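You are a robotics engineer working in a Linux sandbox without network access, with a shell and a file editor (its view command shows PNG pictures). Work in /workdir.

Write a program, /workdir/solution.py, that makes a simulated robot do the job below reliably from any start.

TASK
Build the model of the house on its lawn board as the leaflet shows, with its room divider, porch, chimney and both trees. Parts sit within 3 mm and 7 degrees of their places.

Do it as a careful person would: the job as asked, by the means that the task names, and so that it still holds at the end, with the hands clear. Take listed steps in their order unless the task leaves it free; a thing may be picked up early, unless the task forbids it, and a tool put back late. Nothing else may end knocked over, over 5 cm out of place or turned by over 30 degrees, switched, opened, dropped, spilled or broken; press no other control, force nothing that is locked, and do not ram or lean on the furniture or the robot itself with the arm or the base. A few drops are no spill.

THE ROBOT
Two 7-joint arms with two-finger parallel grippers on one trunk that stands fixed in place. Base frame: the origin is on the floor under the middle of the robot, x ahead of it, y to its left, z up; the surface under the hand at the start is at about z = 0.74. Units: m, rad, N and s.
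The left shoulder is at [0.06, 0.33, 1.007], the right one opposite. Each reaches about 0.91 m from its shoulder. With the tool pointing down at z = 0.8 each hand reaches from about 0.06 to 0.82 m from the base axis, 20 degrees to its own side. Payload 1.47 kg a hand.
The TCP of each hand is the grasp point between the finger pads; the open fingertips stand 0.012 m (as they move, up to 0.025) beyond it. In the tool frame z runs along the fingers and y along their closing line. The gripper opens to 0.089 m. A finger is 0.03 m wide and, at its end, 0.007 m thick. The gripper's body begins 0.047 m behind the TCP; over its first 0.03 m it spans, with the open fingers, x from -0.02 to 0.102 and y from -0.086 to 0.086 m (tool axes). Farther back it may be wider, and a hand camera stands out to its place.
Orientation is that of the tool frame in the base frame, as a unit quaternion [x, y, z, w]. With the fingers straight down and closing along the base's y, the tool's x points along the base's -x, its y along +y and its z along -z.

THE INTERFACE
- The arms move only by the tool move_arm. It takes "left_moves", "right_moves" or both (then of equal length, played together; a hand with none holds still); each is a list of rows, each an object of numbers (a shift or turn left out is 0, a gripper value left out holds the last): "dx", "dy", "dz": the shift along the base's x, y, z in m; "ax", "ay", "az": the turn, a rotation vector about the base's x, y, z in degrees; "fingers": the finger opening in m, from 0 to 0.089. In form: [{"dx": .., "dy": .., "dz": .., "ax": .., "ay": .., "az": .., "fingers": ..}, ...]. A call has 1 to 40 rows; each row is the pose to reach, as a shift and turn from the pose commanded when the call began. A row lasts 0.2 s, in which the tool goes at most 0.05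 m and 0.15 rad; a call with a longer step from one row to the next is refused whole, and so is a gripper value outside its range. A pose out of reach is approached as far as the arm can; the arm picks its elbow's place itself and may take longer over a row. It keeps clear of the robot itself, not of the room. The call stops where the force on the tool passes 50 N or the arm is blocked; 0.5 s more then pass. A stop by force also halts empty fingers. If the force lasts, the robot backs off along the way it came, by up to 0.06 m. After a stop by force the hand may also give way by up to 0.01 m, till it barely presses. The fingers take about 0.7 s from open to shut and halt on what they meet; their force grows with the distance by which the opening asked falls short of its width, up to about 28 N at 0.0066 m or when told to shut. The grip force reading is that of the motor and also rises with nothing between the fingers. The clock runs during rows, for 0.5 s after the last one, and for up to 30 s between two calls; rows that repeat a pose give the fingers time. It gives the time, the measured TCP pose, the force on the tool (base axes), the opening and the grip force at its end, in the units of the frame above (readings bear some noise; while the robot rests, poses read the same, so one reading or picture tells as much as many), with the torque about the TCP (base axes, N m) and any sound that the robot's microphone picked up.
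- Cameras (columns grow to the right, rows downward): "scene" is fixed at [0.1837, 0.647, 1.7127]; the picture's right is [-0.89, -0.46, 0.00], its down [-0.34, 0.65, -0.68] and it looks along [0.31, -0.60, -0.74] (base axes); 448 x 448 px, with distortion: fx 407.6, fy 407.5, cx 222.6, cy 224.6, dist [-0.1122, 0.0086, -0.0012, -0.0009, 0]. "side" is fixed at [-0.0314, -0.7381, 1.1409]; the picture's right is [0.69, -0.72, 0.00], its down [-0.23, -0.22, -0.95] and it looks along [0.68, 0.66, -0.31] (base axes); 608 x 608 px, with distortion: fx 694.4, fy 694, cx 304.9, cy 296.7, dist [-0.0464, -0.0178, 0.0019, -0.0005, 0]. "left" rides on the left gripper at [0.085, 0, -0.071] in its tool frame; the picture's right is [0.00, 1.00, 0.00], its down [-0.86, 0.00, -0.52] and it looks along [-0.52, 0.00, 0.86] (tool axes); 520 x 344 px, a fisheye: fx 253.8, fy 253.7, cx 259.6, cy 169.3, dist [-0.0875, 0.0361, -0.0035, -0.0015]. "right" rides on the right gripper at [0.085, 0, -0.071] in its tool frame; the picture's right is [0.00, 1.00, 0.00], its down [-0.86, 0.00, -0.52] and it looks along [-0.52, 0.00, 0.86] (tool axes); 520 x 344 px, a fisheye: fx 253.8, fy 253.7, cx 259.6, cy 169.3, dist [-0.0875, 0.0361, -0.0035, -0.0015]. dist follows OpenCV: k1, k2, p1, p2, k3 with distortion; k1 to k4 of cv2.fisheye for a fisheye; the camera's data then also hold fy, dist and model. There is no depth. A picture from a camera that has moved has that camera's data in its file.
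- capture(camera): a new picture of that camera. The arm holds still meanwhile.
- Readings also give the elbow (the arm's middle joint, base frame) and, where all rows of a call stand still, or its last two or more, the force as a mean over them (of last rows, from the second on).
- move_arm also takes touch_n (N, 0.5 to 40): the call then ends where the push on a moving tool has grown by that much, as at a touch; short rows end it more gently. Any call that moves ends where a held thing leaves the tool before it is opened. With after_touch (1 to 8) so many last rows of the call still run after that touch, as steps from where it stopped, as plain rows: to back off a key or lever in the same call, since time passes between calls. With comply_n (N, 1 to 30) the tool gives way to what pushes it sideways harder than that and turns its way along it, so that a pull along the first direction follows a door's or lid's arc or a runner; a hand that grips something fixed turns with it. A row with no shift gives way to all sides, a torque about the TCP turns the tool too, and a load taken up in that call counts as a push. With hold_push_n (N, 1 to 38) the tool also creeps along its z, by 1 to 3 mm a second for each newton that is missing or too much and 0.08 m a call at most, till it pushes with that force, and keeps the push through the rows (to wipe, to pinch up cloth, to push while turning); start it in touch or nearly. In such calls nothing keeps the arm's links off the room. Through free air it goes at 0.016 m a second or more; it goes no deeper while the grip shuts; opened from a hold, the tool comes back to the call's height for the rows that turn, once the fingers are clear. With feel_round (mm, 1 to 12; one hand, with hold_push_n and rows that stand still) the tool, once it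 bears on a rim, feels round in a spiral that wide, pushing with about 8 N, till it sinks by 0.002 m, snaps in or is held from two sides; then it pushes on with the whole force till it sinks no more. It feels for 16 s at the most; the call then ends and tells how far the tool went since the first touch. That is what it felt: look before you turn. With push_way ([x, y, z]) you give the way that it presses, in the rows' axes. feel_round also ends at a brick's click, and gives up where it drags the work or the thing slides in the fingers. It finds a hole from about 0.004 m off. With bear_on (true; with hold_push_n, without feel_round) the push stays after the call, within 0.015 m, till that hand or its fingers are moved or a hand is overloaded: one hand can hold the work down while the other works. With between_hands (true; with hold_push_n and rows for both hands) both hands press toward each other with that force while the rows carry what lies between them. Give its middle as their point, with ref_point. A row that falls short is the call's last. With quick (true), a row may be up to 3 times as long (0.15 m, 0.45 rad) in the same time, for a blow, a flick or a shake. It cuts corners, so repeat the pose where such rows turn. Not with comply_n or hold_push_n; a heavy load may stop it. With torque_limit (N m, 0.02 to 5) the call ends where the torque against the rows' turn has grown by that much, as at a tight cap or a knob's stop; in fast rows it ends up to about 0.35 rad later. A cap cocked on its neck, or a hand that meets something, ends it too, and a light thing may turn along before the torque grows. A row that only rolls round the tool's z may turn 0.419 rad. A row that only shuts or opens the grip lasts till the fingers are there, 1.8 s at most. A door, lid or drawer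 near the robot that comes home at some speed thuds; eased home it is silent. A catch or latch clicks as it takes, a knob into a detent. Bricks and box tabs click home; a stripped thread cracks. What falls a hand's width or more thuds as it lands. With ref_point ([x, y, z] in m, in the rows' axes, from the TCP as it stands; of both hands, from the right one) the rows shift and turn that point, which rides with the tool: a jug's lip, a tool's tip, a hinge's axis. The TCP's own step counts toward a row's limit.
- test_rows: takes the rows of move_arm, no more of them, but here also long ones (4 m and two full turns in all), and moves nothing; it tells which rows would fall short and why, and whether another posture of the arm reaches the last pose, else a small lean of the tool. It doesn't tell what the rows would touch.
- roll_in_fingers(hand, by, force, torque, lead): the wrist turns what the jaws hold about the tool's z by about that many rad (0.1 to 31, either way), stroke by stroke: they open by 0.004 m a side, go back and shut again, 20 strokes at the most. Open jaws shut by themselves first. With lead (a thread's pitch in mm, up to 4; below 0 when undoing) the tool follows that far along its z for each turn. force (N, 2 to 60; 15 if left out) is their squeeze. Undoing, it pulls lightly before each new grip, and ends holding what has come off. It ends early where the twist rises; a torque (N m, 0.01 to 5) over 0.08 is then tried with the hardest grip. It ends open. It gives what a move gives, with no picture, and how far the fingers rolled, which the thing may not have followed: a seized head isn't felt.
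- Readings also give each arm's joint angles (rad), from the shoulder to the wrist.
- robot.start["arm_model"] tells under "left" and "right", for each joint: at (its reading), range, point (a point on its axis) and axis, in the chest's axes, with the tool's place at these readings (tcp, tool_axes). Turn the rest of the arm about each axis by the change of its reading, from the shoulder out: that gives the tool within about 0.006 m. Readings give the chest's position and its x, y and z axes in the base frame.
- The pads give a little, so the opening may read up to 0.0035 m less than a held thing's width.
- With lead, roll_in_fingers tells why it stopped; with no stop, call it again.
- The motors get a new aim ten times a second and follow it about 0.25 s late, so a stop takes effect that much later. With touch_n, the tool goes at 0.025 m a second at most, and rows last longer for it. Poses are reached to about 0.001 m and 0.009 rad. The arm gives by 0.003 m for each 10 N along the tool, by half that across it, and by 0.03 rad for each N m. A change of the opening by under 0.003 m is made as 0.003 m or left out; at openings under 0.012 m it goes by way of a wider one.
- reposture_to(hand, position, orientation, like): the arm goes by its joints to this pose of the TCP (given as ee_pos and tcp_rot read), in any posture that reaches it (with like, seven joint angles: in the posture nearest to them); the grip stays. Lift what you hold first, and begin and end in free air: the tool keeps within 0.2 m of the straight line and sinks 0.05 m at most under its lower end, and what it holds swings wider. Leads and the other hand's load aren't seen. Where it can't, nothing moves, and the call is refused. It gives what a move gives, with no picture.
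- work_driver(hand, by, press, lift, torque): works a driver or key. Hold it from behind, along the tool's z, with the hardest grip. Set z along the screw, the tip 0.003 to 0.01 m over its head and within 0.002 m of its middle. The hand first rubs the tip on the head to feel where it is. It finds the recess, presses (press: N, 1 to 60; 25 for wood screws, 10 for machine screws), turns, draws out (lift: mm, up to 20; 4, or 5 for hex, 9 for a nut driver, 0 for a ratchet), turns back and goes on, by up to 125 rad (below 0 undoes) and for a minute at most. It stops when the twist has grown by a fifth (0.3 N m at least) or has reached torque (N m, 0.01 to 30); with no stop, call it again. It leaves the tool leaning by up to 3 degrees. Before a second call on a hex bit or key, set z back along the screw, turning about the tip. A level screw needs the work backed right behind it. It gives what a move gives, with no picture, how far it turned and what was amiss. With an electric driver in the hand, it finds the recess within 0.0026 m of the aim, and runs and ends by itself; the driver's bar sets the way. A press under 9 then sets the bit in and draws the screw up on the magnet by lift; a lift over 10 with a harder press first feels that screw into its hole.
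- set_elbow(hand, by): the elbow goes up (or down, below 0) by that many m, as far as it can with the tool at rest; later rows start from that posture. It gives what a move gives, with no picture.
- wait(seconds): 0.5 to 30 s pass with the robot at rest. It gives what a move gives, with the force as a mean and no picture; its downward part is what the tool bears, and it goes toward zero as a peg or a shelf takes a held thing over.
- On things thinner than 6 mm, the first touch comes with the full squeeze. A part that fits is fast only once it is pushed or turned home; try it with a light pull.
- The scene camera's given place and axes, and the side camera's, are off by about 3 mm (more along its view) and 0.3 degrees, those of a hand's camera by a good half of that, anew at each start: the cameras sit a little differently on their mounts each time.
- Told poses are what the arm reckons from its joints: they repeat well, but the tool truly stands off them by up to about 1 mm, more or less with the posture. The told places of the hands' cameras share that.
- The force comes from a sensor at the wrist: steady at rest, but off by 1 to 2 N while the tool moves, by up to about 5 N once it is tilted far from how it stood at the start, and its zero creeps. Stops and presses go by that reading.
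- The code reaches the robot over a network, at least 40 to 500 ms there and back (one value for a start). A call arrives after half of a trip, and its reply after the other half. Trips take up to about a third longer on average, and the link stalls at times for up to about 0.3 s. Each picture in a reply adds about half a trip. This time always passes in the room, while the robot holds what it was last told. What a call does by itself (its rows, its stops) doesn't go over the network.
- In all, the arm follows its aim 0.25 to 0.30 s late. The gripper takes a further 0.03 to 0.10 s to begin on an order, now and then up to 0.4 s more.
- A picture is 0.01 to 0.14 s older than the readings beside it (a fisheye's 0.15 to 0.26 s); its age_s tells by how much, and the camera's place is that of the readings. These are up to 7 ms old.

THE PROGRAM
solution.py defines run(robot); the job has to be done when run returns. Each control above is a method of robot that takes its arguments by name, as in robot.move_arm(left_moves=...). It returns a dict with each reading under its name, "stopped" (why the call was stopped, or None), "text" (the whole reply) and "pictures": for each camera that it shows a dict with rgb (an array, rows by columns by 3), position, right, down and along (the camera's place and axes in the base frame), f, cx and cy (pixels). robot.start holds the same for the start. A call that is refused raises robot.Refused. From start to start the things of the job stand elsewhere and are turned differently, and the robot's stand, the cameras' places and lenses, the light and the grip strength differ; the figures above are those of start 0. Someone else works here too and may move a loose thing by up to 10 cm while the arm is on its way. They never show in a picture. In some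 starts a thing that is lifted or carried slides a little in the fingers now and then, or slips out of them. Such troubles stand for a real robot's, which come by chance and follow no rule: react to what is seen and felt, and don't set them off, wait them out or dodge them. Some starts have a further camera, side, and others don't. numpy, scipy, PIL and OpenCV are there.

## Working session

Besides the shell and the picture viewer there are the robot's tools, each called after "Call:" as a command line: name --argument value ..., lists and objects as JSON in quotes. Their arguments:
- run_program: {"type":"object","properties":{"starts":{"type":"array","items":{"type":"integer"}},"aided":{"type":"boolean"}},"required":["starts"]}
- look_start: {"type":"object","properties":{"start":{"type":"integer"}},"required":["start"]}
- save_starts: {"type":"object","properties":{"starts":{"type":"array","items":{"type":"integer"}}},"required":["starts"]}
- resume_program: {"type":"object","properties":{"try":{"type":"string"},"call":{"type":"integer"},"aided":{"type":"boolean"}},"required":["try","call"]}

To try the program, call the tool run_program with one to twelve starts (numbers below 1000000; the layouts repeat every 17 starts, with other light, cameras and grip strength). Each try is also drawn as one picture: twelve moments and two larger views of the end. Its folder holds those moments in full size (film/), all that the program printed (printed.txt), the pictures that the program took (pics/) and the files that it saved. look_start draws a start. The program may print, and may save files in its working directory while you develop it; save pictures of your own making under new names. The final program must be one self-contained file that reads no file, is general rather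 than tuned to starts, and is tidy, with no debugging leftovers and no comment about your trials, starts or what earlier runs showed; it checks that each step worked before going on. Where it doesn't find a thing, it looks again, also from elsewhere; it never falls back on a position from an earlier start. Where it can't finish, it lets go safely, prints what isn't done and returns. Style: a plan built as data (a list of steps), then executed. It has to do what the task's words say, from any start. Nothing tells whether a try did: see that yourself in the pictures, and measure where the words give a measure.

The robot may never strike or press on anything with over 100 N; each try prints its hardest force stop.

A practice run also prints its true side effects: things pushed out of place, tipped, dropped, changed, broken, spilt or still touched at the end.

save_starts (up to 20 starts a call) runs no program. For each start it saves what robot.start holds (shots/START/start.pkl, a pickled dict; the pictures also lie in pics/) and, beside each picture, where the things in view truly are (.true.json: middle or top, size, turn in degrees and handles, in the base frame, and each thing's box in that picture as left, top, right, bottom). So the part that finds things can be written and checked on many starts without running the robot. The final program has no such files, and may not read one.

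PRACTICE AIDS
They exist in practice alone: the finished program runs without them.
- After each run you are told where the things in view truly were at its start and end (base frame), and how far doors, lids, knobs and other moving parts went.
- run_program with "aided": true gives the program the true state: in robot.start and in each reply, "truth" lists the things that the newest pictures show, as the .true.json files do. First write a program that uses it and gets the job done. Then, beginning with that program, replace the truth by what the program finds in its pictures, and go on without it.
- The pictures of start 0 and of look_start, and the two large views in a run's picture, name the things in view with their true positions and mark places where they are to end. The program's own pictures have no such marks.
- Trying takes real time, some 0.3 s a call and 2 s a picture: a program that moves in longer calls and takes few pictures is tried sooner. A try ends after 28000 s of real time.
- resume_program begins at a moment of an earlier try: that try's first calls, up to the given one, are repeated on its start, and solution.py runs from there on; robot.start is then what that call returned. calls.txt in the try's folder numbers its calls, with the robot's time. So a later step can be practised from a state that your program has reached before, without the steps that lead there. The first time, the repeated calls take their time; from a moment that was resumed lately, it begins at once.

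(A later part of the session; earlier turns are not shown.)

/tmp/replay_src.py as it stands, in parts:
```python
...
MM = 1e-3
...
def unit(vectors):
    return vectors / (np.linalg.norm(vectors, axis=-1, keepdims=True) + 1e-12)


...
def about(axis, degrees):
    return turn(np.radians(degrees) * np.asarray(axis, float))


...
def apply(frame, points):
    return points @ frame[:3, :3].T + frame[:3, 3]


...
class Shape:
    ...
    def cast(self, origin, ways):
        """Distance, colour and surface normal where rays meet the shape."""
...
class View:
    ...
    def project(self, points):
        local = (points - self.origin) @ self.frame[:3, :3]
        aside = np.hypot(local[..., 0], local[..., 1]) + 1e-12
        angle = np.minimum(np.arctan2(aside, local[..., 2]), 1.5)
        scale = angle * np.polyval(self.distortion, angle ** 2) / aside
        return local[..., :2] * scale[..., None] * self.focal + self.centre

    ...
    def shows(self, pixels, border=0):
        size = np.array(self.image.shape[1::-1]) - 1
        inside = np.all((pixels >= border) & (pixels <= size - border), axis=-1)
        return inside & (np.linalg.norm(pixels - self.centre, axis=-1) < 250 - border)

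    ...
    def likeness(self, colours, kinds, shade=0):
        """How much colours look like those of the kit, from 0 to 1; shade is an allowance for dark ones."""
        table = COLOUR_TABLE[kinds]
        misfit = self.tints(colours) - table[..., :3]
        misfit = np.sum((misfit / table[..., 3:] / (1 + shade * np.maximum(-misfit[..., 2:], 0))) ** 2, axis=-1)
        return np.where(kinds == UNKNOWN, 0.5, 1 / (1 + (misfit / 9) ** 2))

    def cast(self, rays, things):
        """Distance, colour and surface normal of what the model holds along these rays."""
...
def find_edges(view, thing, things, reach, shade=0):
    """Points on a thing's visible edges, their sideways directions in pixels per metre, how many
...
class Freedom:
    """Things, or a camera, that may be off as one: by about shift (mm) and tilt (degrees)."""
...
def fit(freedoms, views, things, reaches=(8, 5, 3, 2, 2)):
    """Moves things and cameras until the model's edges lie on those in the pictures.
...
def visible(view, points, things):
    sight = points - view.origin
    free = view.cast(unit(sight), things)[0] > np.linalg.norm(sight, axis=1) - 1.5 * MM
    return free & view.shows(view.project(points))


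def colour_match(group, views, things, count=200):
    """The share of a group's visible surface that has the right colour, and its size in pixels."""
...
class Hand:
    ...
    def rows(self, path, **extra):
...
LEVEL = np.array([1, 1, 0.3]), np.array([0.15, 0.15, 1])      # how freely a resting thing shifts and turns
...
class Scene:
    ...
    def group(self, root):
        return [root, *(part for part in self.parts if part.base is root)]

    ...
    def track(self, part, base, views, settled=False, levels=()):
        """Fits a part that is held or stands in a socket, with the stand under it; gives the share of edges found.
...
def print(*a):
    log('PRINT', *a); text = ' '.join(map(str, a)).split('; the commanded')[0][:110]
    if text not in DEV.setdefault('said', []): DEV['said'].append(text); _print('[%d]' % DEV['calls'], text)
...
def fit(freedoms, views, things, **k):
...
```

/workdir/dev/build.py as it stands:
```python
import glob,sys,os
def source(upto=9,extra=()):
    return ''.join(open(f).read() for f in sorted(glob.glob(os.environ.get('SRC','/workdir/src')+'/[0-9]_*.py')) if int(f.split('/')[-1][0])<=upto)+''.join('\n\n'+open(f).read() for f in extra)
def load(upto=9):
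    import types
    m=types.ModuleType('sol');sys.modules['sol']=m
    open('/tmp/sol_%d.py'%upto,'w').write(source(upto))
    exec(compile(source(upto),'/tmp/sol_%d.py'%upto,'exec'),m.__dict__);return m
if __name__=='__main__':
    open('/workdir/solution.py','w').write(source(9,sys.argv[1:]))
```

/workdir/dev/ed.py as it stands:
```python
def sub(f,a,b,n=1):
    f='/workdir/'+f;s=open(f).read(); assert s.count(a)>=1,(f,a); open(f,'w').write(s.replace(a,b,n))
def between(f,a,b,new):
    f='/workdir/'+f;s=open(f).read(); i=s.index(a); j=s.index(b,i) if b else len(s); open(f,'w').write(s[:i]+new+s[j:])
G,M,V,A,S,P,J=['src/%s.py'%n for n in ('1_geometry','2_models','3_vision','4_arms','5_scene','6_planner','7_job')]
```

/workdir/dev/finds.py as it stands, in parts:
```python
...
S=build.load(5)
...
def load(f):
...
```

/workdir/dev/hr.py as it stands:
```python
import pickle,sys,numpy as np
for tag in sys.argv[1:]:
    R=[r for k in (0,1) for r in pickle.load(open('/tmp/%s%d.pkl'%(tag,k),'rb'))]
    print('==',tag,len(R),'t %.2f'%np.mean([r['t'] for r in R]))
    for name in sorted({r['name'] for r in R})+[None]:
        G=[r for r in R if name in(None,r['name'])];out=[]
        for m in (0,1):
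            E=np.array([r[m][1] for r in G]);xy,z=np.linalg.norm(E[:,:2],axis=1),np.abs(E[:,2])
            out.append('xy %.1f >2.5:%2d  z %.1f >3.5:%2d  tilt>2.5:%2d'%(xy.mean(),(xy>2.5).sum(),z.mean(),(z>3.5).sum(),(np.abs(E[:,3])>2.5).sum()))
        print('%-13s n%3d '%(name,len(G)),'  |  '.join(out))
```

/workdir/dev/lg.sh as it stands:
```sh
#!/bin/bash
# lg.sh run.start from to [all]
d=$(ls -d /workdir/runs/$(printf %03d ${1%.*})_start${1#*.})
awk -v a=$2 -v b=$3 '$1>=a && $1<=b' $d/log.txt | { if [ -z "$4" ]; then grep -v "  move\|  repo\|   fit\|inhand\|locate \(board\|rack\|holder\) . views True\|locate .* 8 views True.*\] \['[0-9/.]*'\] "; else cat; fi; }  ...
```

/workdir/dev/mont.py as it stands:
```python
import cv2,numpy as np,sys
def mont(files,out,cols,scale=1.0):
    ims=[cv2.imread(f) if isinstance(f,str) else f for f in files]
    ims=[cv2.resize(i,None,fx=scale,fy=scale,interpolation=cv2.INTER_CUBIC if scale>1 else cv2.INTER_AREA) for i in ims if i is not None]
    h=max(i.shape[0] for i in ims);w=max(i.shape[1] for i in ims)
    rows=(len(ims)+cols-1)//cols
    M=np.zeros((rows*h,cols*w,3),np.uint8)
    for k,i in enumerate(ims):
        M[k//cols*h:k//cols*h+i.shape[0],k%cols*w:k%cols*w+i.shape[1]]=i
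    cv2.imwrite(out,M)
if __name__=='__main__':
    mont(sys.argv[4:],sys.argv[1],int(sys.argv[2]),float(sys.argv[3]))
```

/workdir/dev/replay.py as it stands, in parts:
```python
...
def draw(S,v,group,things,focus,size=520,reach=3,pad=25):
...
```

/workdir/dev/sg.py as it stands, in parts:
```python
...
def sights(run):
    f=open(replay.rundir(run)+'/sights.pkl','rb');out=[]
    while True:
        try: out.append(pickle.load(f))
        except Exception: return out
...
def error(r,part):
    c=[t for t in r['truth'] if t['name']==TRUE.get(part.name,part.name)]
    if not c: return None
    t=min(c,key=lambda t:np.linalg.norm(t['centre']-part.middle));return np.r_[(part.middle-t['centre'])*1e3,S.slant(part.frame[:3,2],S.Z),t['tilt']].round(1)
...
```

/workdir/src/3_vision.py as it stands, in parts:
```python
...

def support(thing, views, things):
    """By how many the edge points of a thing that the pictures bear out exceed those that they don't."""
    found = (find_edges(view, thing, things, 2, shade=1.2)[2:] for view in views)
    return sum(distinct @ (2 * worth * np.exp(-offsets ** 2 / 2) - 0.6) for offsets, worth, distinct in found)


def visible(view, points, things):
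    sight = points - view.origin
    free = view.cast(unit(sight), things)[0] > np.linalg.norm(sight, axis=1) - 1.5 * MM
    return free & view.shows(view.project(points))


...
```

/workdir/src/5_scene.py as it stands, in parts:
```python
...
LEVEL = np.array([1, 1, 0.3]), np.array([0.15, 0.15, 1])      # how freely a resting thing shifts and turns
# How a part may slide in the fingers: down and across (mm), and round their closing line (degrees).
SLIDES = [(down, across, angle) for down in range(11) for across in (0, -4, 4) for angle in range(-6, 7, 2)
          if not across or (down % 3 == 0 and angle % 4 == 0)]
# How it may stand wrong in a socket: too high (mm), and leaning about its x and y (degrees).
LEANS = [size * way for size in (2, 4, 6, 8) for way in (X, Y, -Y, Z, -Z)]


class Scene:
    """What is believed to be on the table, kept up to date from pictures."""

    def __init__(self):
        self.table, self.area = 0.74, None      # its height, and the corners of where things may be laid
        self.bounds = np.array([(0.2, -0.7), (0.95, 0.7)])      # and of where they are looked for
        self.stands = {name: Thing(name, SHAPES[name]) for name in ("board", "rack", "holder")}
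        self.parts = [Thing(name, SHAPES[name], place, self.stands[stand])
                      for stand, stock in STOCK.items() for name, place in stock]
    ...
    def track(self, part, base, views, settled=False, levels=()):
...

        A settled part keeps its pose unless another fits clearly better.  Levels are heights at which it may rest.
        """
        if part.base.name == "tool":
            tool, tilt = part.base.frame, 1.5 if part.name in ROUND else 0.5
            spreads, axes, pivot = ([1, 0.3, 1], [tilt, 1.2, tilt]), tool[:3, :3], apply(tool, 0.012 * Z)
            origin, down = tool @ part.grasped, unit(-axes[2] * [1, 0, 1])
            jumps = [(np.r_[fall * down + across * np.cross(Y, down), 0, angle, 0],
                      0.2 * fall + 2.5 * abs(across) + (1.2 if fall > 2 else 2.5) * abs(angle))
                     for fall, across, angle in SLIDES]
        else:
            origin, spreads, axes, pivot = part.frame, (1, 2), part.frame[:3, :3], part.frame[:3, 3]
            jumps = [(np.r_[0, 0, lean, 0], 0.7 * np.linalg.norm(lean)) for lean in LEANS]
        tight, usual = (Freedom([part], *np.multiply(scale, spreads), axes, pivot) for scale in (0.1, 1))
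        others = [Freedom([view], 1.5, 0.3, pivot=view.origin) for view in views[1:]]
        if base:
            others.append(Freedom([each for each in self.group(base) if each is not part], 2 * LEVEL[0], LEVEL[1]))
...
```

```bash
cd /workdir/dev; python3 - <<'EOF'
from ed import *
between(V,'def support(thing','def visible(','''def contrasts(view, thing, things, count=400):
    """For spots all over what can be seen of a thing: by how much its colour fits the picture better than that of
    what is behind it, from -1 to 1, and what share of its outline each stands for."""
    shape, frame = thing.shape, thing.frame
    sight = apply(frame, shape.points[:count]) - view.origin
    shares = -np.sum(unit(sight) * (shape.normals[:count] @ frame[:3, :3].T), axis=1)
    sight, kinds, shares = (each[shares > 0] for each in (sight, shape.point_colours[:count], shares))
    depth, behind, _ = view.cast(unit(sight), [other for other in things if other is not thing])
    pixels = view.project(view.origin + sight)
    colours = view.colours(pixels[None])[0]
    seen = view.shows(pixels) & (depth > np.linalg.norm(sight, axis=1) - 0.5 * MM)
    return view.likeness(colours, kinds, 1.2) - view.likeness(colours, behind, 1.2), seen * shares / shares.sum()


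def support(thing, views, things):
    """How well the pictures bear out a thing, by its edges and its colours; one edge point counts about 1."""
    total = 0
    for view in views:
        offsets, worth, distinct = find_edges(view, thing, things, 2, shade=1.2)[2:]
        total += distinct @ (2 * worth * np.exp(-offsets ** 2 / 2) - 0.6) + 100 * np.dot(*contrasts(view, thing, things))
    return total


def see_through(thing, views, things):
    """The largest share of a thing's outline in which a picture shows what should be behind it."""
    return max(shares @ (gains < -0.4) for gains, shares in (contrasts(view, thing, things) for view in views))


''')
between(S,'# How a part may slide in','class Scene','''# How a part may slide in the fingers: down and across (mm), and round their closing line (degrees).
SLIDES = [(down, across, angle) for down in range(-9, 11) for across in (0, -4, 4) for angle in range(-6, 7, 2)
          if (down >= 0 and not across) or (angle % 4 == 0 and not (across and down % 3))]
# How it may stand wrong in a socket: too high (mm), and leaning about its x and y (degrees).
LEANS = [size * X for size in (2, 4, 6, 8)] + [size * about(X, heading) @ Y for size in (3, 6, 9, 13)
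                                                for heading in range(0, 360, 45)]


''')
sub(S,"0.2 * fall + 2.5 * abs(across)","max(0.2 * fall, -0.8 * fall) + 2.5 * abs(across)")
EOF
cat > sb.py <<'EOF'
# sb.py k/n out run-patterns : standing-part tracks
import sys,glob,pickle,numpy as np,sg,fx
from finds import S
k,n=map(int,sys.argv[1].split('/'));rows=[]
runs=['%d.%s'%(int(d.split('/')[-1][:3]),d.split('start')[1]) for p in sys.argv[3:] for d in sorted(glob.glob('/workdir/runs/'+p))]
for run in runs[k::n]:
    try: recs=sg.sights(run)
    except Exception: continue
    for i,r in enumerate(recs):
        if r['tool'] is not None or r['base']!=0: continue
        sc,part,base,views=sg.load(run,r);f0=part.frame;many=sum(o['views'][-1]['call']==r['views'][-1]['call'] for o in recs)>1
        e0=sg.error(r,part)
        s=sc.track(part,base,views,settled=many);c=S.colour_match([part],views,sc.known)
        rows.append(dict(run=run,call=r['views'][-1]['call'],name=part.name,many=many,share=s,see=S.see_through(part,views,sc.known),colour=c[0],size=c[1],e0=e0,e=sg.error(r,part),moved=part.error(f0)))
pickle.dump(rows,open(sys.argv[2],'wb'))
EOF
cat > sr.py <<'EOF'
import pickle,numpy as np
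np.set_printoptions(suppress=True)
R=[r for k in (0,1) for r in pickle.load(open('/tmp/sb%d.pkl'%k,'rb'))]
bad=lambda r:r['e0'] is not None and (np.linalg.norm(r['e0'][:3])>6 or abs(r['e0'][3]-r['e0'][4])>4)
for name in sorted({r['name'] for r in R}):
  for many in (False,True):
    G=[r for r in R if r['name']==name and not bad(r) and r['many']==many]
    if G: print('%-13s %d n%3d'%(name,many,len(G)),*('%s %s'%(k,np.percentile([r[k] for r in G],p).round(2)) for k,p in (('share',(0,50)),('see',(50,95,100)))),'moved',(np.max([r['moved'] for r in G],axis=0)*[1e3,1]).round(1))
for r in [r for r in R if bad(r) or r['see']>0.15 or r['moved'][0]>0.0023 or r['moved'][1]>4.5][:50]: print('BAD' if bad(r) else 'ok ',r['run'],r['call'],r['name'],int(r['many']),'share %.2f see %.2f size %.0f'%(r['share'],r['see'],r['size']),r['e0'],r['e'])
EOF
sleep 420; ls /tmp/old*.pkl; cat /tmp/old0.log
```

```text
/tmp/old0.pkl
/tmp/old1.pkl
```

```bash
cd /workdir/dev; export OMP_NUM_THREADS=1 OPENBLAS_NUM_THREADS=1; python3 hr.py old; for k in 0 1; do timeout 500 python3 sb.py $k/2 /tmp/sb$k.pkl '019*' '018*' '014*' > /tmp/sb$k.log 2>&1 & done; wait; cat /tmp/sb0.log | tail -5; python3 sr.py
```

```text
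== old 0 t nan
canopy        0 n  7 share [0.91 0.93] see [0.06 0.09 0.09] moved [1.8 6.4]
canopy        1 n  4 share [0.75 0.86] see [0.05 0.06 0.07] moved [0.1 0.1]
chimney       0 n  9 share [0.86 0.9 ] see [0.03 0.08 0.09] moved [2.1 1.4]
chimney       1 n  4 share [0.7  0.71] see [0.01 0.03 0.03] moved [0.2 0.1]
column        0 n 21 share [0.6  0.77] see [0.   0.17 0.21] moved [0.8 0.9]
column        1 n  9 share [0.6 0.6] see [0. 0. 0.] moved [0.1 0. ]
divider       0 n 29 share [0.6  0.95] see [0.   0.02 0.03] moved [0.9 0.8]
divider       1 n 27 share [0.6  0.81] see [0.02 0.03 0.03] moved [0.3 0.1]
door          0 n 22 share [0.81 0.93] see [0.04 0.07 0.21] moved [0.9 1.1]
door          1 n 25 share [0.44 0.91] see [0.07 0.09 0.1 ] moved [ 6.1 13.2]
doorway wall  0 n 49 share [0.94 0.97] see [0.   0.01 0.01] moved [1.3 0.7]
doorway wall  1 n 27 share [0.73 0.91] see [0.01 0.02 0.07] moved [0.2 0.2]
fir           0 n  8 share [0.85 0.9 ] see [0.02 0.07 0.08] moved [0.9 1.4]
fir           1 n  4 share [0.88 0.94] see [0.02 0.02 0.02] moved [0.1 0.1]
gable         0 n 37 share [0.89 0.95] see [0.01 0.03 0.04] moved [1.3 0.7]
gable         1 n 46 share [0.8  0.87] see [0.01 0.04 0.06] moved [0.4 0.2]
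maple         0 n 10 share [0.88 0.95] see [0.02 0.03 0.03] moved [2.9 1.4]
maple         1 n  4 share [0.95 0.95] see [0.01 0.02 0.02] moved [0.1 0.1]
roof          0 n  8 share [0.87 0.92] see [0.02 0.03 0.03] moved [0.8 1.1]
roof          1 n  4 share [0.83 0.86] see [0.02 0.02 0.02] moved [0.5 0.4]
window wall   0 n 25 share [0.96 0.98] see [0.01 0.04 0.05] moved [0.8 0.9]
window wall   1 n 27 share [0.6  0.93] see [0.01 0.02 0.03] moved [0.3 0.3]
ok  19.102 449 door 1 share 0.52 see 0.09 size 53 [-0.3 -0.9  0.4  0.9  0. ] [ 5.8 -0.8 -0.3 13.5  0. ]
BAD 19.102 449 doorway wall 1 share 0.84 see 0.02 size 1991 [4.4 0.5 0.6 0.2 8. ] [-0.2 -0.3  0.6  8.3  8. ]
BAD 19.102 848 canopy 0 share 0.14 see 0.47 size 8286 [25.4  1.3 21.   0.3 48. ] [25.5  1.3 21.   0.2 48. ]
BAD 19.102 928 canopy 0 share 0.20 see 0.56 size 10964 [27.   2.7 41.8  0.4  8. ] [27.9  1.4 41.7 13.2  8. ]
BAD 19.102 987 canopy 0 share 0.19 see 0.52 size 11996 [  0.2 -10.7  40.3   0.2  14. ] [  0.8 -10.7  46.2   0.5  14. ]
BAD 19.104 148 door 0 share 0.61 see 0.71 size 1898 [-26.1   1.1  11.9   0.2  90. ] [-26.6  -0.2  11.6   3.1  90. ]
BAD 19.104 371 door 1 share 0.28 see 0.07 size 59 [-27.3  -2.8  14.6   2.4  90. ] [-20.9  -3.   13.9  13.5  90. ]
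ok  19.104 402 column 0 share 0.72 see 0.21 size 843 [-2.   0.9 -0.2  0.3  0. ] [-2.   1.2  0.1  0.4  0. ]
ok  19.110 752 maple 0 share 0.88 see 0.03 size 3390 [-1.3  0.4 -1.6  0.4  0. ] [-1.2 -0.3  1.3  1.   0. ]
ok  18.8 161 door 0 share 0.96 see 0.21 size 1415 [-1.8  1.1 -1.2  0.1  0. ] [-2.2  1.2 -1.3  0.3  0. ]
ok  19.103 377 column 0 share 0.68 see 0.17 size 818 [-1.8  0.4  0.9  0.1  0. ] [-2.1  0.3  0.7  0.3  0. ]
BAD 19.105 208 door 0 share 0.79 see 0.07 size 981 [-1.2 -9.4 -4.6  0.3 26. ] [-1.3 -3.4 -5.4 13.2 26. ]
BAD 19.111 1033 maple 0 share 0.18 see 0.48 size 3566 [ 5.5  5.1  9.2  0.3 71. ] [ 5.2  5.5  9.2  0.4 71. ]
ok  18.12 466 canopy 0 share 0.91 see 0.06 size 9920 [-2.2  0.6  0.1  0.2  0. ] [-2.2  0.5 -0.1  6.6  0. ]
BAD 18.12 473 canopy 0 share 0.96 see 0.03 size 8385 [-1.7  0.7  0.   6.5  0. ] [-1.1  0.6 -0.1  3.5  0. ]
BAD 18.3 433 canopy 0 share 0.36 see 0.40 size 9011 [  1.1 -15.4  21.4   0.2  47. ] [  0.5 -15.3  21.3   9.2  47. ]
BAD 18.3 520 canopy 0 share 0.09 see 0.56 size 11007 [ 0.5 -0.7 37.2  0.1  0. ] [ 1.9 -0.7 37.1 13.2  0. ]
BAD 18.3 587 canopy 0 share 0.15 see 0.47 size 11033 [ 6.8 -4.2 43.2  0.3 15. ] [ 8.5 -3.3 43.2 13.3 15. ]
BAD 14.10 264 door 0 share 0.31 see 0.45 size 2758 [-4.   1.  15.1  0.1 90. ] [-9.9 -0.2 14.3 12.9 90. ]
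BAD 14.10 273 door 0 share 0.33 see 0.21 size 779 [-3.1 -1.2 17.7  0.7 90. ] [-2.7  1.7 17.6  6.6 90. ]
BAD 14.10 285 door 0 share 0.35 see 0.32 size 884 [-3.6  1.2 16.8  1.  90. ] [-3.2 -3.  16.5  9.9 90. ]
BAD 14.10 296 door 0 share 0.30 see 0.28 size 756 [-2.7 -2.3 16.2  8.1 90. ] [-2.7 -2.1 16.3  8.  90. ]
BAD 14.10 308 door 0 share 0.30 see 0.29 size 812 [-2.2 -3.8 17.2  8.1 90. ] [-1.8  0.2 17.5  3.1 90. ]
BAD 14.10 577 door 1 share 0.87 see 0.02 size 44 [-3.7 -2.2 16.   7.5 90. ] [ 0.4 -6.4 14.7 20.1 90. ]
BAD 14.10 731 canopy 0 share 0.17 see 0.34 size 9689 [-0.5 10.5 19.7  0.2 49. ] [ 0.1 11.3 19.6  8.9 49. ]
BAD 14.10 912 door 1 share 0.28 see 0.13 size 90 [-3.6 -3.  16.3  7.5 90. ] [-3.6 -3.  16.3  7.5 90. ]
BAD 14.10 912 column 1 share 0.52 see 0.00 size 379 [-0.9  8.  -2.3  0.5 19. ] [-1.   0.7 -3.2 13.6 19. ]
BAD 14.7 405 gable 0 share 0.47 see 0.24 size 5014 [ 0.9  0.5 -5.6  0.3 90. ] [ 0.3 -0.4 -5.   0.7 90. ]
numpy/_core/fromnumeric.py:3860: RuntimeWarning: Mean of empty slice.
  return _methods._mean(a, axis=axis, dtype=dtype,
numpy/_core/_methods.py:144: RuntimeWarning: invalid value encountered in scalar divide
  ret = ret.dtype.type(ret / rcount)
Traceback (most recent call last):
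  File "/workdir/dev/hr.py", line 8, in <module>
    E=np.array([r[m][1] for r in G]);xy,z=np.linalg.norm(E[:,:2],axis=1),np.abs(E[:,2])
                                                         ~^^^^^^
IndexError: too many indices for array: array is 1-dimensional, but 2 were indexed
```

```bash
cd /workdir/dev; export OMP_NUM_THREADS=1 OPENBLAS_NUM_THREADS=1; grep -n "TRUE *=" finds.py | cut -c1-300; python3 sg.py 18.12:466 19.110:752 19.104:402 18.8:161 19.105:208 14.7:405
```

```text
6:TRUE={'divider':'room divider','gable':'gable wall','door':'model door','column':'porch column','fir':'model fir','maple':'model maple','chimney':'model chimney','canopy':'porch canopy','roof':'model roof'}
18.12:466 canopy 0.91 [-2.  1.  0.  0.  0.] [-2.  0. -0.  7.  0.]
19.110:752 maple 0.88 [-1.  0. -2.  0.  0.] [-1. -0.  1.  1.  0.]
19.104:402 column 0.72 [-2.  1. -0.  0.  0.] [-2.  1.  0.  0.  0.]
18.8:161 door 0.96 [-2.  1. -1.  0.  0.] [-2.  1. -1.  0.  0.]
19.105:208 door 0.79 [-1. -9. -5.  0. 26.] [-1. -3. -5. 13. 26.]
14.7:405 gable 0.47 [ 1.  0. -6.  0. 90.] [ 0. -0. -5.  1. 90.]
```

View /workdir/view/a.png

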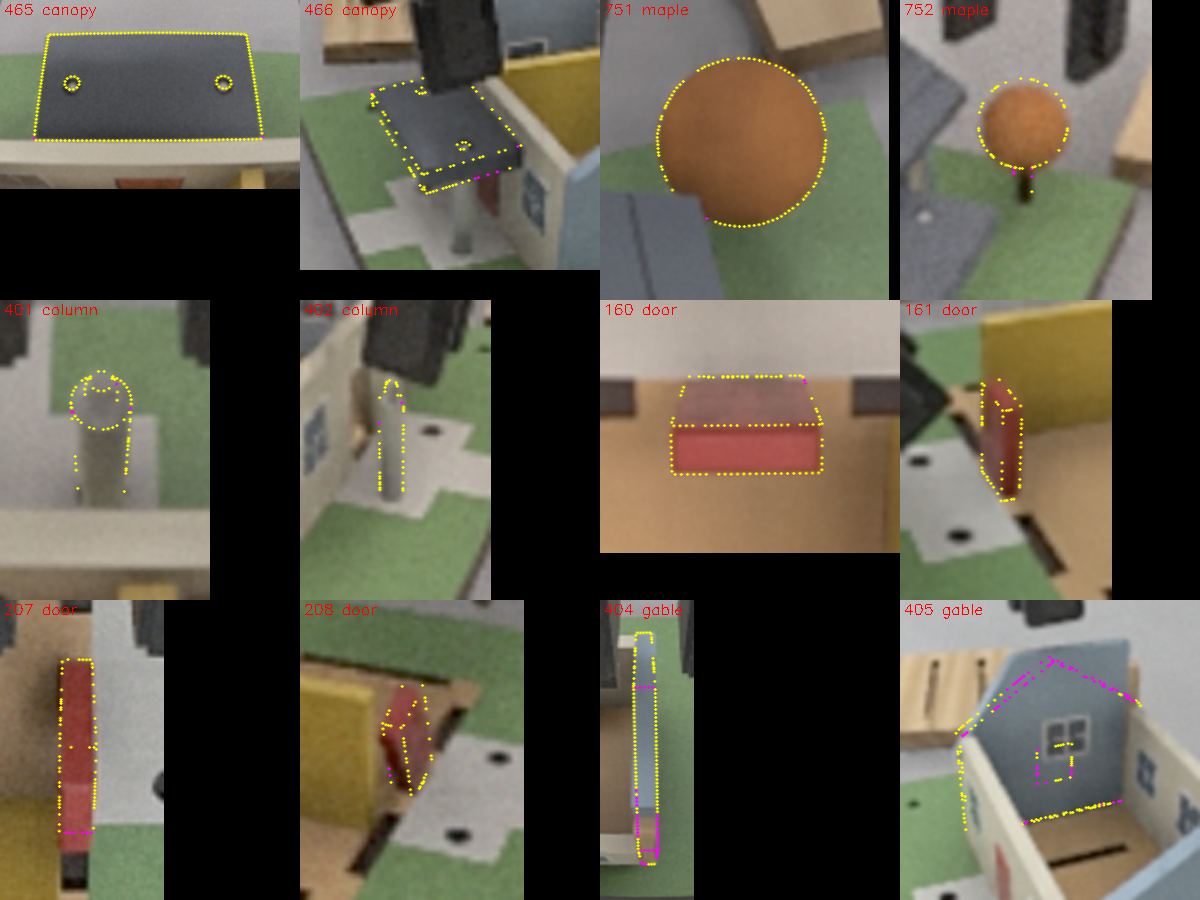

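```bash
cd /workdir/dev; export OMP_NUM_THREADS=1 OPENBLAS_NUM_THREADS=1; sed -i "s/^TRUE={'divider'/TRUE={'board':'lawn board','divider'/" finds.py
sed -i "s/for k in (0,1) for r in pickle.load(open('\/tmp\/%s%d.pkl'%(tag,k),'rb'))/for f in __import__('glob').glob('\/tmp\/%s[01].pkl'%tag) for r in pickle.load(open(f,'rb'))/" hr.py; rm -f /tmp/old?.pkl
SRC=/tmp/src_019 nohup python3 hb.py 0/1 /tmp/old0.pkl 3 '019*' '018*' > /tmp/old0.log 2>&1 &
nohup python3 hb.py 0/1 /tmp/new0.pkl 3 '019*' '018*' > /tmp/new0.log 2>&1 &
sleep 5; cat /tmp/old0.log /tmp/new0.log; W=200 ./lg.sh 19.113 1 2000 | grep -n "PRINT\|TAKE\|REFUSED\|STEP" | cut -c1-200 | head -50
```

```text
8: 20 38 STEP 1 draw_near rack [326.8 -521.2 649.1 598.7] real 193 cpu 39
9: 20 38 STEP 2 build divider real 193 cpu 39
10: 20 38 TAKE divider left tilt 0/0 stretch 0.43/0.74 hold [0. -0. 71.6] to [555.9 84.5 752.5]
18: 51 119 STEP 3 build door real 270 cpu 45
19: 51 119 TAKE door right tilt 0/0 stretch 0.46/0.78 hold [0. 0. 54.6] to [502. 50. 753.1]
22: 67 149 PRINT door: FORCED DROP
26: 90 192 TAKE door left tilt 0/0 stretch 0.66/0.37 hold [-18.6 0. 41. ] to [406.8 238.8 752.6]
29: 95 217 PRINT door: it has moved
31: 97 221 TAKE door left tilt 41/50 stretch 0.86/0.92 hold [-18.8 0. 56.8] to [505. 49.4 753.3]
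33: 100 225 PRINT door: it has moved
34: 100 225 TAKE door right tilt 0/0 stretch 0.76/0.88 hold [-18.6 0. 41. ] to [406.8 238.8 752.6]
43: 122 266 TAKE door right tilt 40/50 stretch 0.79/0.63 hold [-21.1 0. 58.7] to [505. 49.4 753.3]
46: 129 280 PRINT door: the right hand cant reach that far
48: 131 283 TAKE door right tilt 40/50 stretch 0.79/0.63 hold [-21.1 0. 58.7] to [505. 49.4 753.3]
51: 135 292 PRINT door: the right hand cant reach that far
54: 138 296 PRINT door: the right hand cant reach that far
55: 138 296 TAKE door right tilt 50/40 stretch 0.78/0.64 hold [-17.7 0. 62.1] to [505. 49.4 753.3]
56: 139 296 REFUSED reposture_to it found no way there; nothing moved
57: 139 296 PRINT door: the right arm refused: it found no way there; nothing moved
58: 139 296 TAKE door right tilt 40/50 stretch 0.79/0.63 hold [-21.1 0. 58.7] to [505. 49.4 753.3]
61: 143 305 PRINT door: the right hand cant reach that far
63: 145 309 TAKE door right tilt 40/50 stretch 0.79/0.63 hold [-21.1 0. 58.7] to [505. 49.4 753.3]
66: 149 317 PRINT door: the right hand cant reach that far
69: 152 322 PRINT door: the right hand cant reach that far
70: 152 322 PRINT GAVE UP the door could not be done
```

```bash
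cd /workdir/dev; W=220 ./lg.sh 19.106 36 48 all | grep -v "locate\|  fit" | cut -c1-220; echo; W=220 ./lg.sh 19.106 520 560 all | grep -v "  fit" | cut -c1-220; grep -l "REFUSED" ../runs/01[2-9]_*/log.txt
```

```text
 36 101 fit [35, 36] canopy [0.3 0.2 -0.3 0. -0. -0. ] [246 267] c0.83 true[-1.8 -1.3 0.6] t0 | cam [-1.1 0.1 0.4 0.2 0.1 0.3]
 36 101 inhand canopy true [2.6 -0.2 1. ] est [0.6 -0. 0.7] [-0.1 0.1 0. ] tilt 0 0
 37 104 move l by [0.3 0.7 -16.9] err [0. 0. 0.2 -0.1 -0.1 0.3] F [-0.4, 0.0, 0.0] w80.0 
 38 107 text move_arm stopped in row 12 (left hand): the force on the tool changed by as much as was asked; the commanded pose now lies on the rows line, as far along as the tool got
 38 107 move l by [0. 0. -15.] err [0.7 0.3 2.4 0. 0. 0. ] F [-0.4, 0.2, 0.6] w80.0 4
 39 109 grip l 0.089 w88.8 F [-0.3, 0.2, 0.4]
 40 111 move l by [-0.1 -0. 45. ] err [-0.3 -0.3 -0.1 0. 0. 0. ] F [-0.2, 0.1, 0.5] w88.8 
 41 111 TAKE divider left tilt 0/0 stretch 0.86/0.68 hold [-0. -0. 71.6] to [570.5 273.3 750.7]
 42 112 move r by [0. 0. 25.6] err [0.5 1.1 0.6 0. -0. 0. ] F [0.0, 0.2, 0.0] w88.8 
 43 112 REFUSED reposture_to it found no way there; nothing moved
 43 112 PRINT pull on the rack: the right arm refused: it found no way there; nothing moved
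 43 112 TAKE divider left tilt 10/10 stretch 0.85/0.67 hold [-2.4 -0. 71.4] to [570.5 273.3 750.7]
 44 116 repo r [300. -500. 1020.2] err [-0.8 0.1 -0. -0. 0. -0.1] like [-0.9 -0.5 0. 2.3 0.4 1.5 0.9] got [-0.9 -0.5 0. 2.3 0.4 1.5 0.9]
 45 118 move l by [0. 0. 195.9] err [-0.4 1.3 0.5 0. -0.1 -0. ] F [-0.4, 0.3, 0.3] w88.8 
 46 121 repo l [689.4 291.4 1000.2] err [0.5 -0.8 -0.5 0.1 -0.1 0.3] like [-0. 0.6 0. 1.2 0.2 1.4 1.6] got [0. 0.6 -0. 1.2 0.2 1.4 1.6]
 48 124 move l by [-0.5 0.3 -134. ] err [-0.9 0.1 -0.3 -0.1 -0.1 -0.4] F [-0.1, 0.2, 0.3] w18.9 

 520 946 text move_arm stopped in row 13 (right hand): the force on the tool changed by as much as was asked; the commanded pose now lies on the rows line, as far along as the tool got
 520 946 move r by [0. 0. -17.7] err [-0.1 0.6 6.2 -0. -0.1 -0. ] F [-0.1, 0.2, 0.2] w21.6 7
 522 946 locate board 2 views True [644.2 -3.4 751.5] tilt 0 true[0.2 -1.4 1.5] t0 [0.1 -0.3 0.2 0. 0.1 -0. ] [544/0.86] 0.7s
 522 946 fit [521, 522] chimney [0. 0. 0. 0. -0. 0.] [49 106] c0.20 true[0.7 -1.6 1.4] t0 | cam [0.1 -0.5 0. 0.2 0.1 0. ] | board [-0.2 0.2 -0.4 -0.1 -0. 0. ] [1241 1440] c0.70 true[-0.1 -1.2 1. ] t0
 522 946 inhand chimney true [-0.9 -1.5 -0. ] est [0. 0.1 -1.3] [-0.1 0.1 0. ] tilt 0 0
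 522 946 sight 0.47 chimney on board [50.2 53.9 -7.4] lean [0.2 -0.4] yaw -0.1 true[0.7 -1.6 1.4] t0
 523 951 grip r 0.033 w32.4 F [-0.2, 0.2, -0.4]
 524 952 move r by [-8.1 -0.3 44.3] err [0.6 -0.3 -0.2 0. 0. 0. ] F [-0.1, -0.1, -0.6] w32.4 
 526 952 locate board 2 views True [644.3 -3.5 751.4] tilt 0 true[0.3 -1.5 1.4] t0 [0.4 -0.4 0.4 0. -0.2 -0. ] [657/0.87] 1.3s
 526 952 fit [525, 526] chimney [-0. 0. -0. 0. -0.1 0. ] [110 113] c0.59 true[0.2 -1.6 1.3] t0 | cam [0.1 -0.4 -0.1 0.2 0. -0. ] | board [0. 0.2 -0.4 -0.1 0. 0. ] [1226 1419] c0.76 true[0.3 -1.4 1.1] t0
 526 952 sight 0.94 chimney on board [50.2 53.1 -8.1] lean [0.1 -0.2] yaw 0.4 true[0.2 -1.7 0.9] t0
 526 952 STEP 16 push_back board real 1451 cpu 169
 527 956 move l by [0. 0. 24.9] err [-0.4 -0.1 -0.1 0.1 -0.1 0. ] F [0.0, -0.1, 0.7] w88.8 
 528 959 repo l [300. 500. 1020.2] err [1.2 -0.5 0.2 0.1 -0.1 0.2] like [-0.9 -0.5 0. 2.3 0.4 1.5 0.9] got [-0.9 -0.5 0. 2.3 0.4 1.5 0.9]
 529 961 move r by [0. 0. 58.2] err [-1.2 0.9 -0.1 0. -0.1 -0. ] F [0.1, -0.3, -0.4] w32.4 
 530 963 repo r [509.4 -3.3 1000.2] err [-0.7 0.1 0.4 0. -0.2 0.3] like [0.6 0.3 0. 1.6 0. 1.3 0.6] got [0.6 0.3 0. 1.6 -0. 1.3 0.6]
 531 966 move r by [0.7 -0.1 -197.1] err [0.7 -0.2 -0.2 -0.1 -0.1 -0.3] F [-0.2, -0.2, -0.4] w88.8 
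 532 966 locate board 1 views True [644.5 -3.2 752.1] tilt 0 true[0.5 -1.2 2.1] t0 [0.1 0.2 1. -0.1 -0.1 0. ] [165/0.88] 0.2s
 533 970 text move_arm stopped in row 11 (right hand): the force on the tool changed by as much as was asked; the commanded pose now lies on the rows line, as far along as the tool got
 533 970 move r by [-1.7 1. -45.3] err [0.5 1.8 3.5 0.1 -0.6 -0.3] F [-0.2, -0.2, -0.5] w88.8 5
 534 971 move r by [0. 0. 1.5] err [-0.3 -0.3 -0.4 0. 0. 0. ] F [-0.3, -0.2, -0.5] w88.8 
 535 973 text move_arm stopped in row 7 (right hand): the force on the tool changed by as much as was asked; the commanded pose now lies on the rows line, as far along as the tool got
 535 973 move r by [54.5 -0. -0.1] err [-34.6 2.5 5. 0.3 -2.3 -0. ] F [-0.6, -0.5, -0.8] w88.8 20
 536 975 move r by [-20. 0. 80.] err [-0.2 0.3 0.7 0.1 0.1 0.1] F [0.2, 0.0, -0.3] w88.8 
 537 975 locate board 1 views True [648.9 -2.4 751.1] tilt 0 true[-0.1 -1.4 1.1] t0 [3.3 0.8 -1. 0.1 0.1 -0.3] [280/0.91] 0.2s
 537 975 PRINT push on the board: it is not back yet
 538 978 move r by [0. 0. 151.8] err [-0.8 0.7 0.6 -0. -0.1 -0. ] F [0.1, 0.2, -0.5] w88.8 
 539 979 repo r [513.9 -1.6 1000.2] err [0.4 -0.1 0.7 0.3 -0. -0.1] like [0.6 0.3 0. 1.6 -0. 1.3 0.6] got [0.6 0.3 0. 1.6 -0. 1.3 0.6]
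 540 983 move r by [-0.4 0.1 -197.4] err [-0.1 -0.1 -0.6 -0.5 -0. 0. ] F [-0.1, -0.2, -0.2] w88.8 
 541 983 locate board 1 views True [648.6 -2.5 751.9] tilt 0 true[-0.4 -1.5 1.9] t0 [-0.3 -0.2 0.7 0. -0.2 -0. ] [179/0.90] 0.2s
 542 986 text move_arm stopped in row 10 (right hand): the force on the tool changed by as much as was asked; the commanded pose now lies on the rows line, as far along as the tool got
 542 986 move r by [-0.2 1. -44.7] err [0.1 1.1 4.9 0.1 0.1 -0.1] F [-1.1, -0.2, 0.0] w88.8 5
 542 986 PRINT push on the board: the fingers met something
 543 989 move r by [0. 0. 236.8] err [0.1 -0.1 0.2 0. 0.1 -0. ] F [-0.3, -0.2, -0.4] w88.8 
 544 990 repo r [513.4 -1.8 1000.2] err [0.2 -0.4 -0.3 0.2 -0. -0.1] like [0.6 0.3 0. 1.6 -0. 1.3 0.6] got [0.6 0.3 0.1 1.6 -0. 1.3 0.6]
 545 993 move r by [-0.2 0.4 -196.4] err [-0.3 0.1 0.3 -0.3 -0.1 0.1] F [0.1, -0.2, -0.4] w88.8 
 546 993 locate board 1 views True [648.7 -2.4 751.7] tilt 0 true[-0.3 -1.4 1.7] t0 [0.1 0.1 -0.1 0. -0. -0. ] [175/0.88] 0.2s
 547 997 text move_arm stopped in row 11 (right hand): the force on the tool changed by as much as was asked; the commanded pose now lies on the rows line, as far along as the tool got
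 547 997 move r by [-0.2 0.9 -45.3] err [0. 1.1 2.5 -0.3 -0.1 0.1] F [0.0, 0.0, -0.5] w88.8 5
 548 998 move r by [0. 0. 1.5] err [0.3 0.2 -0.5 0. 0. 0. ] F [0.0, 0.1, -0.3] w88.8 
 549 1002 move r by [50.2 -0.2 0.2] err [-3.3 3.5 4. 0.2 -2.2 0. ] F [-9.5, -0.3, 5.7] w88.8 20
 551 1005 move r by [-20. 0.1 79.9] err [-0.1 0.1 -0.6 0.1 -0. -0.1] F [-0.2, -0.1, -0.2] w88.8 
 552 1005 locate board 1 views True [677.1 0.2 751.1] tilt 0 true[0.1 -1.8 1.1] t0 [0.2 2.7 -0.7 -0. 0.3 0.7] [46/0.59, ] 1.9s
 552 1005 STEP 17 build maple real 1513 cpu 172
 552 1005 TAKE maple right tilt 0/0 stretch 0.52/0.81 hold [0. -0. 57.9] to [623. -122.2 753.3]
 553 1009 move r by [0. 0. 154.9] err [-0.9 1.2 0.4 0.1 -0.2 -0. ] F [-0.1, 0.1, -0.5] w88.8 
 554 1012 repo r [468.4 -327.8 1000.2] err [0.2 -0.1 -0.2 -0.1 -0. 0.1] like [0. -0.2 0. 2.2 -0. 1.2 2.2] got [0. -0.2 -0. 2.2 -0. 1.2 2.2]
 555 1012 locate maple 1 views True [468.5 -327.6 772.2] tilt 0 true[0.5 -0.6 0.2] t0 [0.2 0.1 -0. -0. 0. -0.2] [43/1.00] 0.0s
 556 1016 move r by [-0. 0.6 -157.2] err [-0.5 0.4 0.3 -0.1 -0. 0.1] F [-0.1, -0.2, -0.3] w52.0 
 557 1016 locate maple 1 views True [468.5 -327. 772.5] tilt 0 true[0.5 0. 0.5] t0 [-0. 0.6 0.3 -0. 0. -0.1] [103/0.99] 0.0s
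 559 1018 move r by [1.2 1.3 -9.9] err [1.1 1.3 -0.3 -0. -0.2 -0.2] F [0.1, -0.1, -0.3] w52.0 
 560 1020 move r by [-1.2 -1.3 -34.7] err [-0.2 0.3 0.5 -0. -0.2 -0.2] F [-0.2, 0.1, -0.4] w52.0 5
../runs/018_start7/log.txt
../runs/019_start106/log.txt
../runs/019_start113/log.txt
```

```bash
cd /workdir/dev; for a in 104:612 109:593 111:537; do W=200 ./lg.sh 19.${a%:*} $((${a#*:}-9)) $((${a#*:}+1)) all | grep -v "  fit" | cut -c1-200; echo; done
```

```text
 603 1028 move r by [0. 0. 5.1] err [-0. -0.3 -0.2 0.2 -0. 0. ] F [0.1, -0.2, -0.5] w80.0 
 605 1028 locate board 2 views True [661.1 51.9 750.3] tilt 1 true[-1.9 0.9 0.3] t0 [-0. -0.1 0.3 0.1 0.2 0.4] [96/0.55, 96/0.55, ] 3.7s
 605 1028 fit [604, 605] canopy [0. -0. -0. -0. 0. 0.] [162 183] c0.55 true[-2.3 1. -0.7] t180 | cam [-1.2 0.8 1.1 0.4 -0.3 0.1] | board [0.2 0.4 -0.4 -0.1 -0.2 -0.4] [1234 2039] c0.52 true[-1.7 1.2 -
 605 1028 inhand canopy true [3.2 0.8 -1.3] est [1. -0.1 -0.6] [0.5 1.5 -0.1] tilt 180 1
 605 1028 sight 0.88 canopy on board [-2.2 -54.5 60.5] lean [-0. -0.2] yaw 90.1 true[-2.3 1. -0.7] t180
 606 1034 move r by [1.4 -2.2 -1.5] err [1.7 -0.9 0.6 0.2 0.6 0.1] F [-0.1, -0.2, -0.4] w80.0 
 607 1035 move r by [-1.5 0.9 -0.6] err [-1.4 0.1 -0.6 0. 0. 0. ] F [-0.2, -0.3, -0.1] w80.0 
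 608 1036 move r by [1.4 -0.1 0.6] err [0.5 -0.4 0.4 0. -0.1 -0. ] F [0.2, -0.3, -0.2] w80.0 
 609 1037 move r by [-0.5 0.4 -0.4] err [0.4 -0.4 0.5 0. 0. 0. ] F [0.3, -0.2, -0.3] w80.0 
 610 1040 text move_arm stopped in row 9 (right hand): the force on the tool changed by as much as was asked; the commanded pose now lies on the rows line, as far along as the tool got
 610 1040 move r by [0. 0. -17.5] err [1.2 1.3 13.3 0.6 -0.5 -0. ] F [-0.1, -0.1, 1.7] w80.0 7
 612 1040 locate board 2 views False [] 6.1s
 612 1040 PRINT canopy: the board is not where it was
 613 1047 move r by [-20.5 -14.3 168. ] err [-0.5 -1.6 0.1 -0.6 0.1 -0. ] F [0.2, 0.0, -0.4] w80.0 

 584 1187 move r by [0. 0. -11.5] err [-0.2 -0.7 0.5 0. 0. 0. ] F [-0.6, 0.3, -0.5] w80.0 5
 586 1187 locate board 2 views True [629.7 50.7 751.8] tilt 0 true[-0.3 0.7 1.8] t0 [-0.7 -0.1 0.2 -0. 0.2 0.3] [155/0.60] 1.1s
 586 1187 fit [585, 586] canopy [0. 0. -0. 0. 0. -0.] [171 193] c0.63 true[-1.1 0.5 0.2] t1 | cam [-0.2 1.7 0.9 0.2 -0.2 0.1] | board [0.5 0.3 0.2 0.1 -0.1 -0.4] [1258 2024] c0.58 true[0.2 1. 1.9] t0
 586 1187 inhand canopy true [0. 0.5 0.7] est [-1.1 -0.1 0.5] [0.5 1.1 0.1] tilt 1 1
 586 1187 sight 0.88 canopy on board [0.3 -56.1 59.4] lean [-0.3 0. ] yaw 89.9 true[-1.1 0.5 0.2] t1
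 587 1191 move r by [1.9 0.2 -0.4] err [0.3 -0.4 -0.9 0.3 0.1 0.5] F [-0.6, 0.3, -0.6] w80.0 
 588 1193 move r by [-0.2 0.3 0.9] err [-1. -0.2 -0. 0. 0. 0. ] F [-0.5, 0.1, -0.9] w80.0 
 589 1194 move r by [1. 0.2 0. ] err [0.3 -0.4 -0. 0. 0. 0. ] F [-0.6, 0.3, -0.9] w80.0 
 590 1195 move r by [-0.3 0.4 0. ] err [0. 0.7 -0.1 0. 0. 0. ] F [-0.6, 0.3, -0.9] w80.0 
 591 1198 text move_arm stopped in row 10 (right hand): the force on the tool changed by as much as was asked; the commanded pose now lies on the rows line, as far along as the tool got
 591 1198 move r by [0. 0. -16.9] err [0.9 0.3 12.3 -0.2 -0.5 0. ] F [-0.7, -0.4, 1.4] w80.0 7
 593 1198 locate board 2 views False [] 7.7s
 593 1198 PRINT canopy: the board is not where it was
 594 1207 move r by [0. 0. 166.4] err [-1.7 -1.1 -0.6 0.2 0.6 0. ] F [-0.6, 0.0, -0.7] w80.0 

 528 1170 move r by [1.8 -3.5 0.5] err [1.5 -1.3 0.6 -0.2 0.1 0.2] F [0.3, -0.3, -0.6] w7.9 
 529 1172 move r by [-1.4 1.5 -0.6] err [-0.6 -0.1 -0.2 0. 0. 0. ] F [0.1, -0.5, -0.7] w7.9 
 530 1173 move r by [0.6 0.1 0.2] err [-0.6 -0.1 -0.3 0. 0. 0. ] F [0.1, -0.5, -0.5] w7.9 
 531 1175 move r by [0.6 0.1 0.3] err [1. 0.1 -0.5 0. 0. 0. ] F [0.1, -0.6, -0.7] w7.9 
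 532 1177 text move_arm stopped in row 8 (right hand): the force on the tool changed by as much as was asked; the commanded pose now lies on the rows line, as far along as the tool got
 532 1177 move r by [0. 0. -17.5] err [0.1 0.3 14.4 0. 0. 0. ] F [-0.1, -0.6, 0.1] w7.9 7
 534 1177 locate board 2 views True [660.1 -49.2 750.6] tilt 0 true[-1.9 1.8 0.6] t0 [0.2 -0.3 0.1 -0. 0. 0. ] [192/0.67] 0.4s
 534 1177 fit [533, 534] gable [-0.1 -0. -0. -0. 0. 0. ] [288 351] c0.82 true[-0.9 1.6 0.4] t0 | cam [-0.1 1.2 0. 0. 0.1 -0.1] | board [-0. 0. -0.1 -0. 0. -0. ] [1433 2084] c0.46 true[-1.9 1.8 0.4] t0
 534 1177 inhand gable true [87.1 1.7 30. ] est [86.2 0.1 29.4] [-64. -77.3 -76.7] tilt 0 101
 534 1177 sight 0.81 gable on board [-82.9 25.2 0.4] lean [-0.1 0.2] yaw -89.9 true[-1. 1.6 0.4] t0
 535 1182 move r by [0. 0. 5.6] err [-0.6 -1.5 -0.5 -0. -0.1 0.1] F [0.2, -0.3, -1.0] w7.9 
 537 1182 locate board 2 views False [] 4.2s
 537 1182 PRINT gable: the board is not where it was
 538 1190 move r by [-4.3 -2.6 139.4] err [1. -0.5 1. -0. -0.1 0.1] F [0.0, -0.4, -0.7] w7.9 
```

```bash
cd /workdir/dev; export OMP_NUM_THREADS=1 OPENBLAS_NUM_THREADS=1; cat > x.py <<'EOF'
import sys,fx,replay,numpy as np
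from finds import S,mont
ims=[]
for a in sys.argv[1:]:
    r,sc,part,views,truth=fx.load(a);f=part.frame
    c=S.fit([S.Freedom(sc.group(part),4*S.LEVEL[0],[1,1,3]*S.LEVEL[1])],views,sc.known)
    print(a,{t.name:tuple(v.tolist()) for t,v in c.items()},S.colour_match(sc.group(part),views,sc.known))
    ims+=[replay.draw(S,v,sc.group(part),sc.known,part,600,pad=5) for v in views]
mont(ims,'/workdir/view/a.png',2)
EOF
python3 x.py 19.104:612:board 19.111:537:board
```

```text
19.104:612:board {'board': (426, 685), 'divider': (27, 169), 'doorway wall': (239, 531), 'window wall': (68, 75), 'gable': (171, 365), 'door': (19, 89), 'column': (1, 73)} (np.float64(0.4779908358431433), np.float64(113673.39209404604))
19.111:537:board {'board': (618, 907), 'divider': (88, 256), 'doorway wall': (301, 484), 'window wall': (351, 480), 'gable': (97, 234), 'door': (24, 50)} (np.float64(0.42140655087837336), np.float64(70305.26323193203))
```

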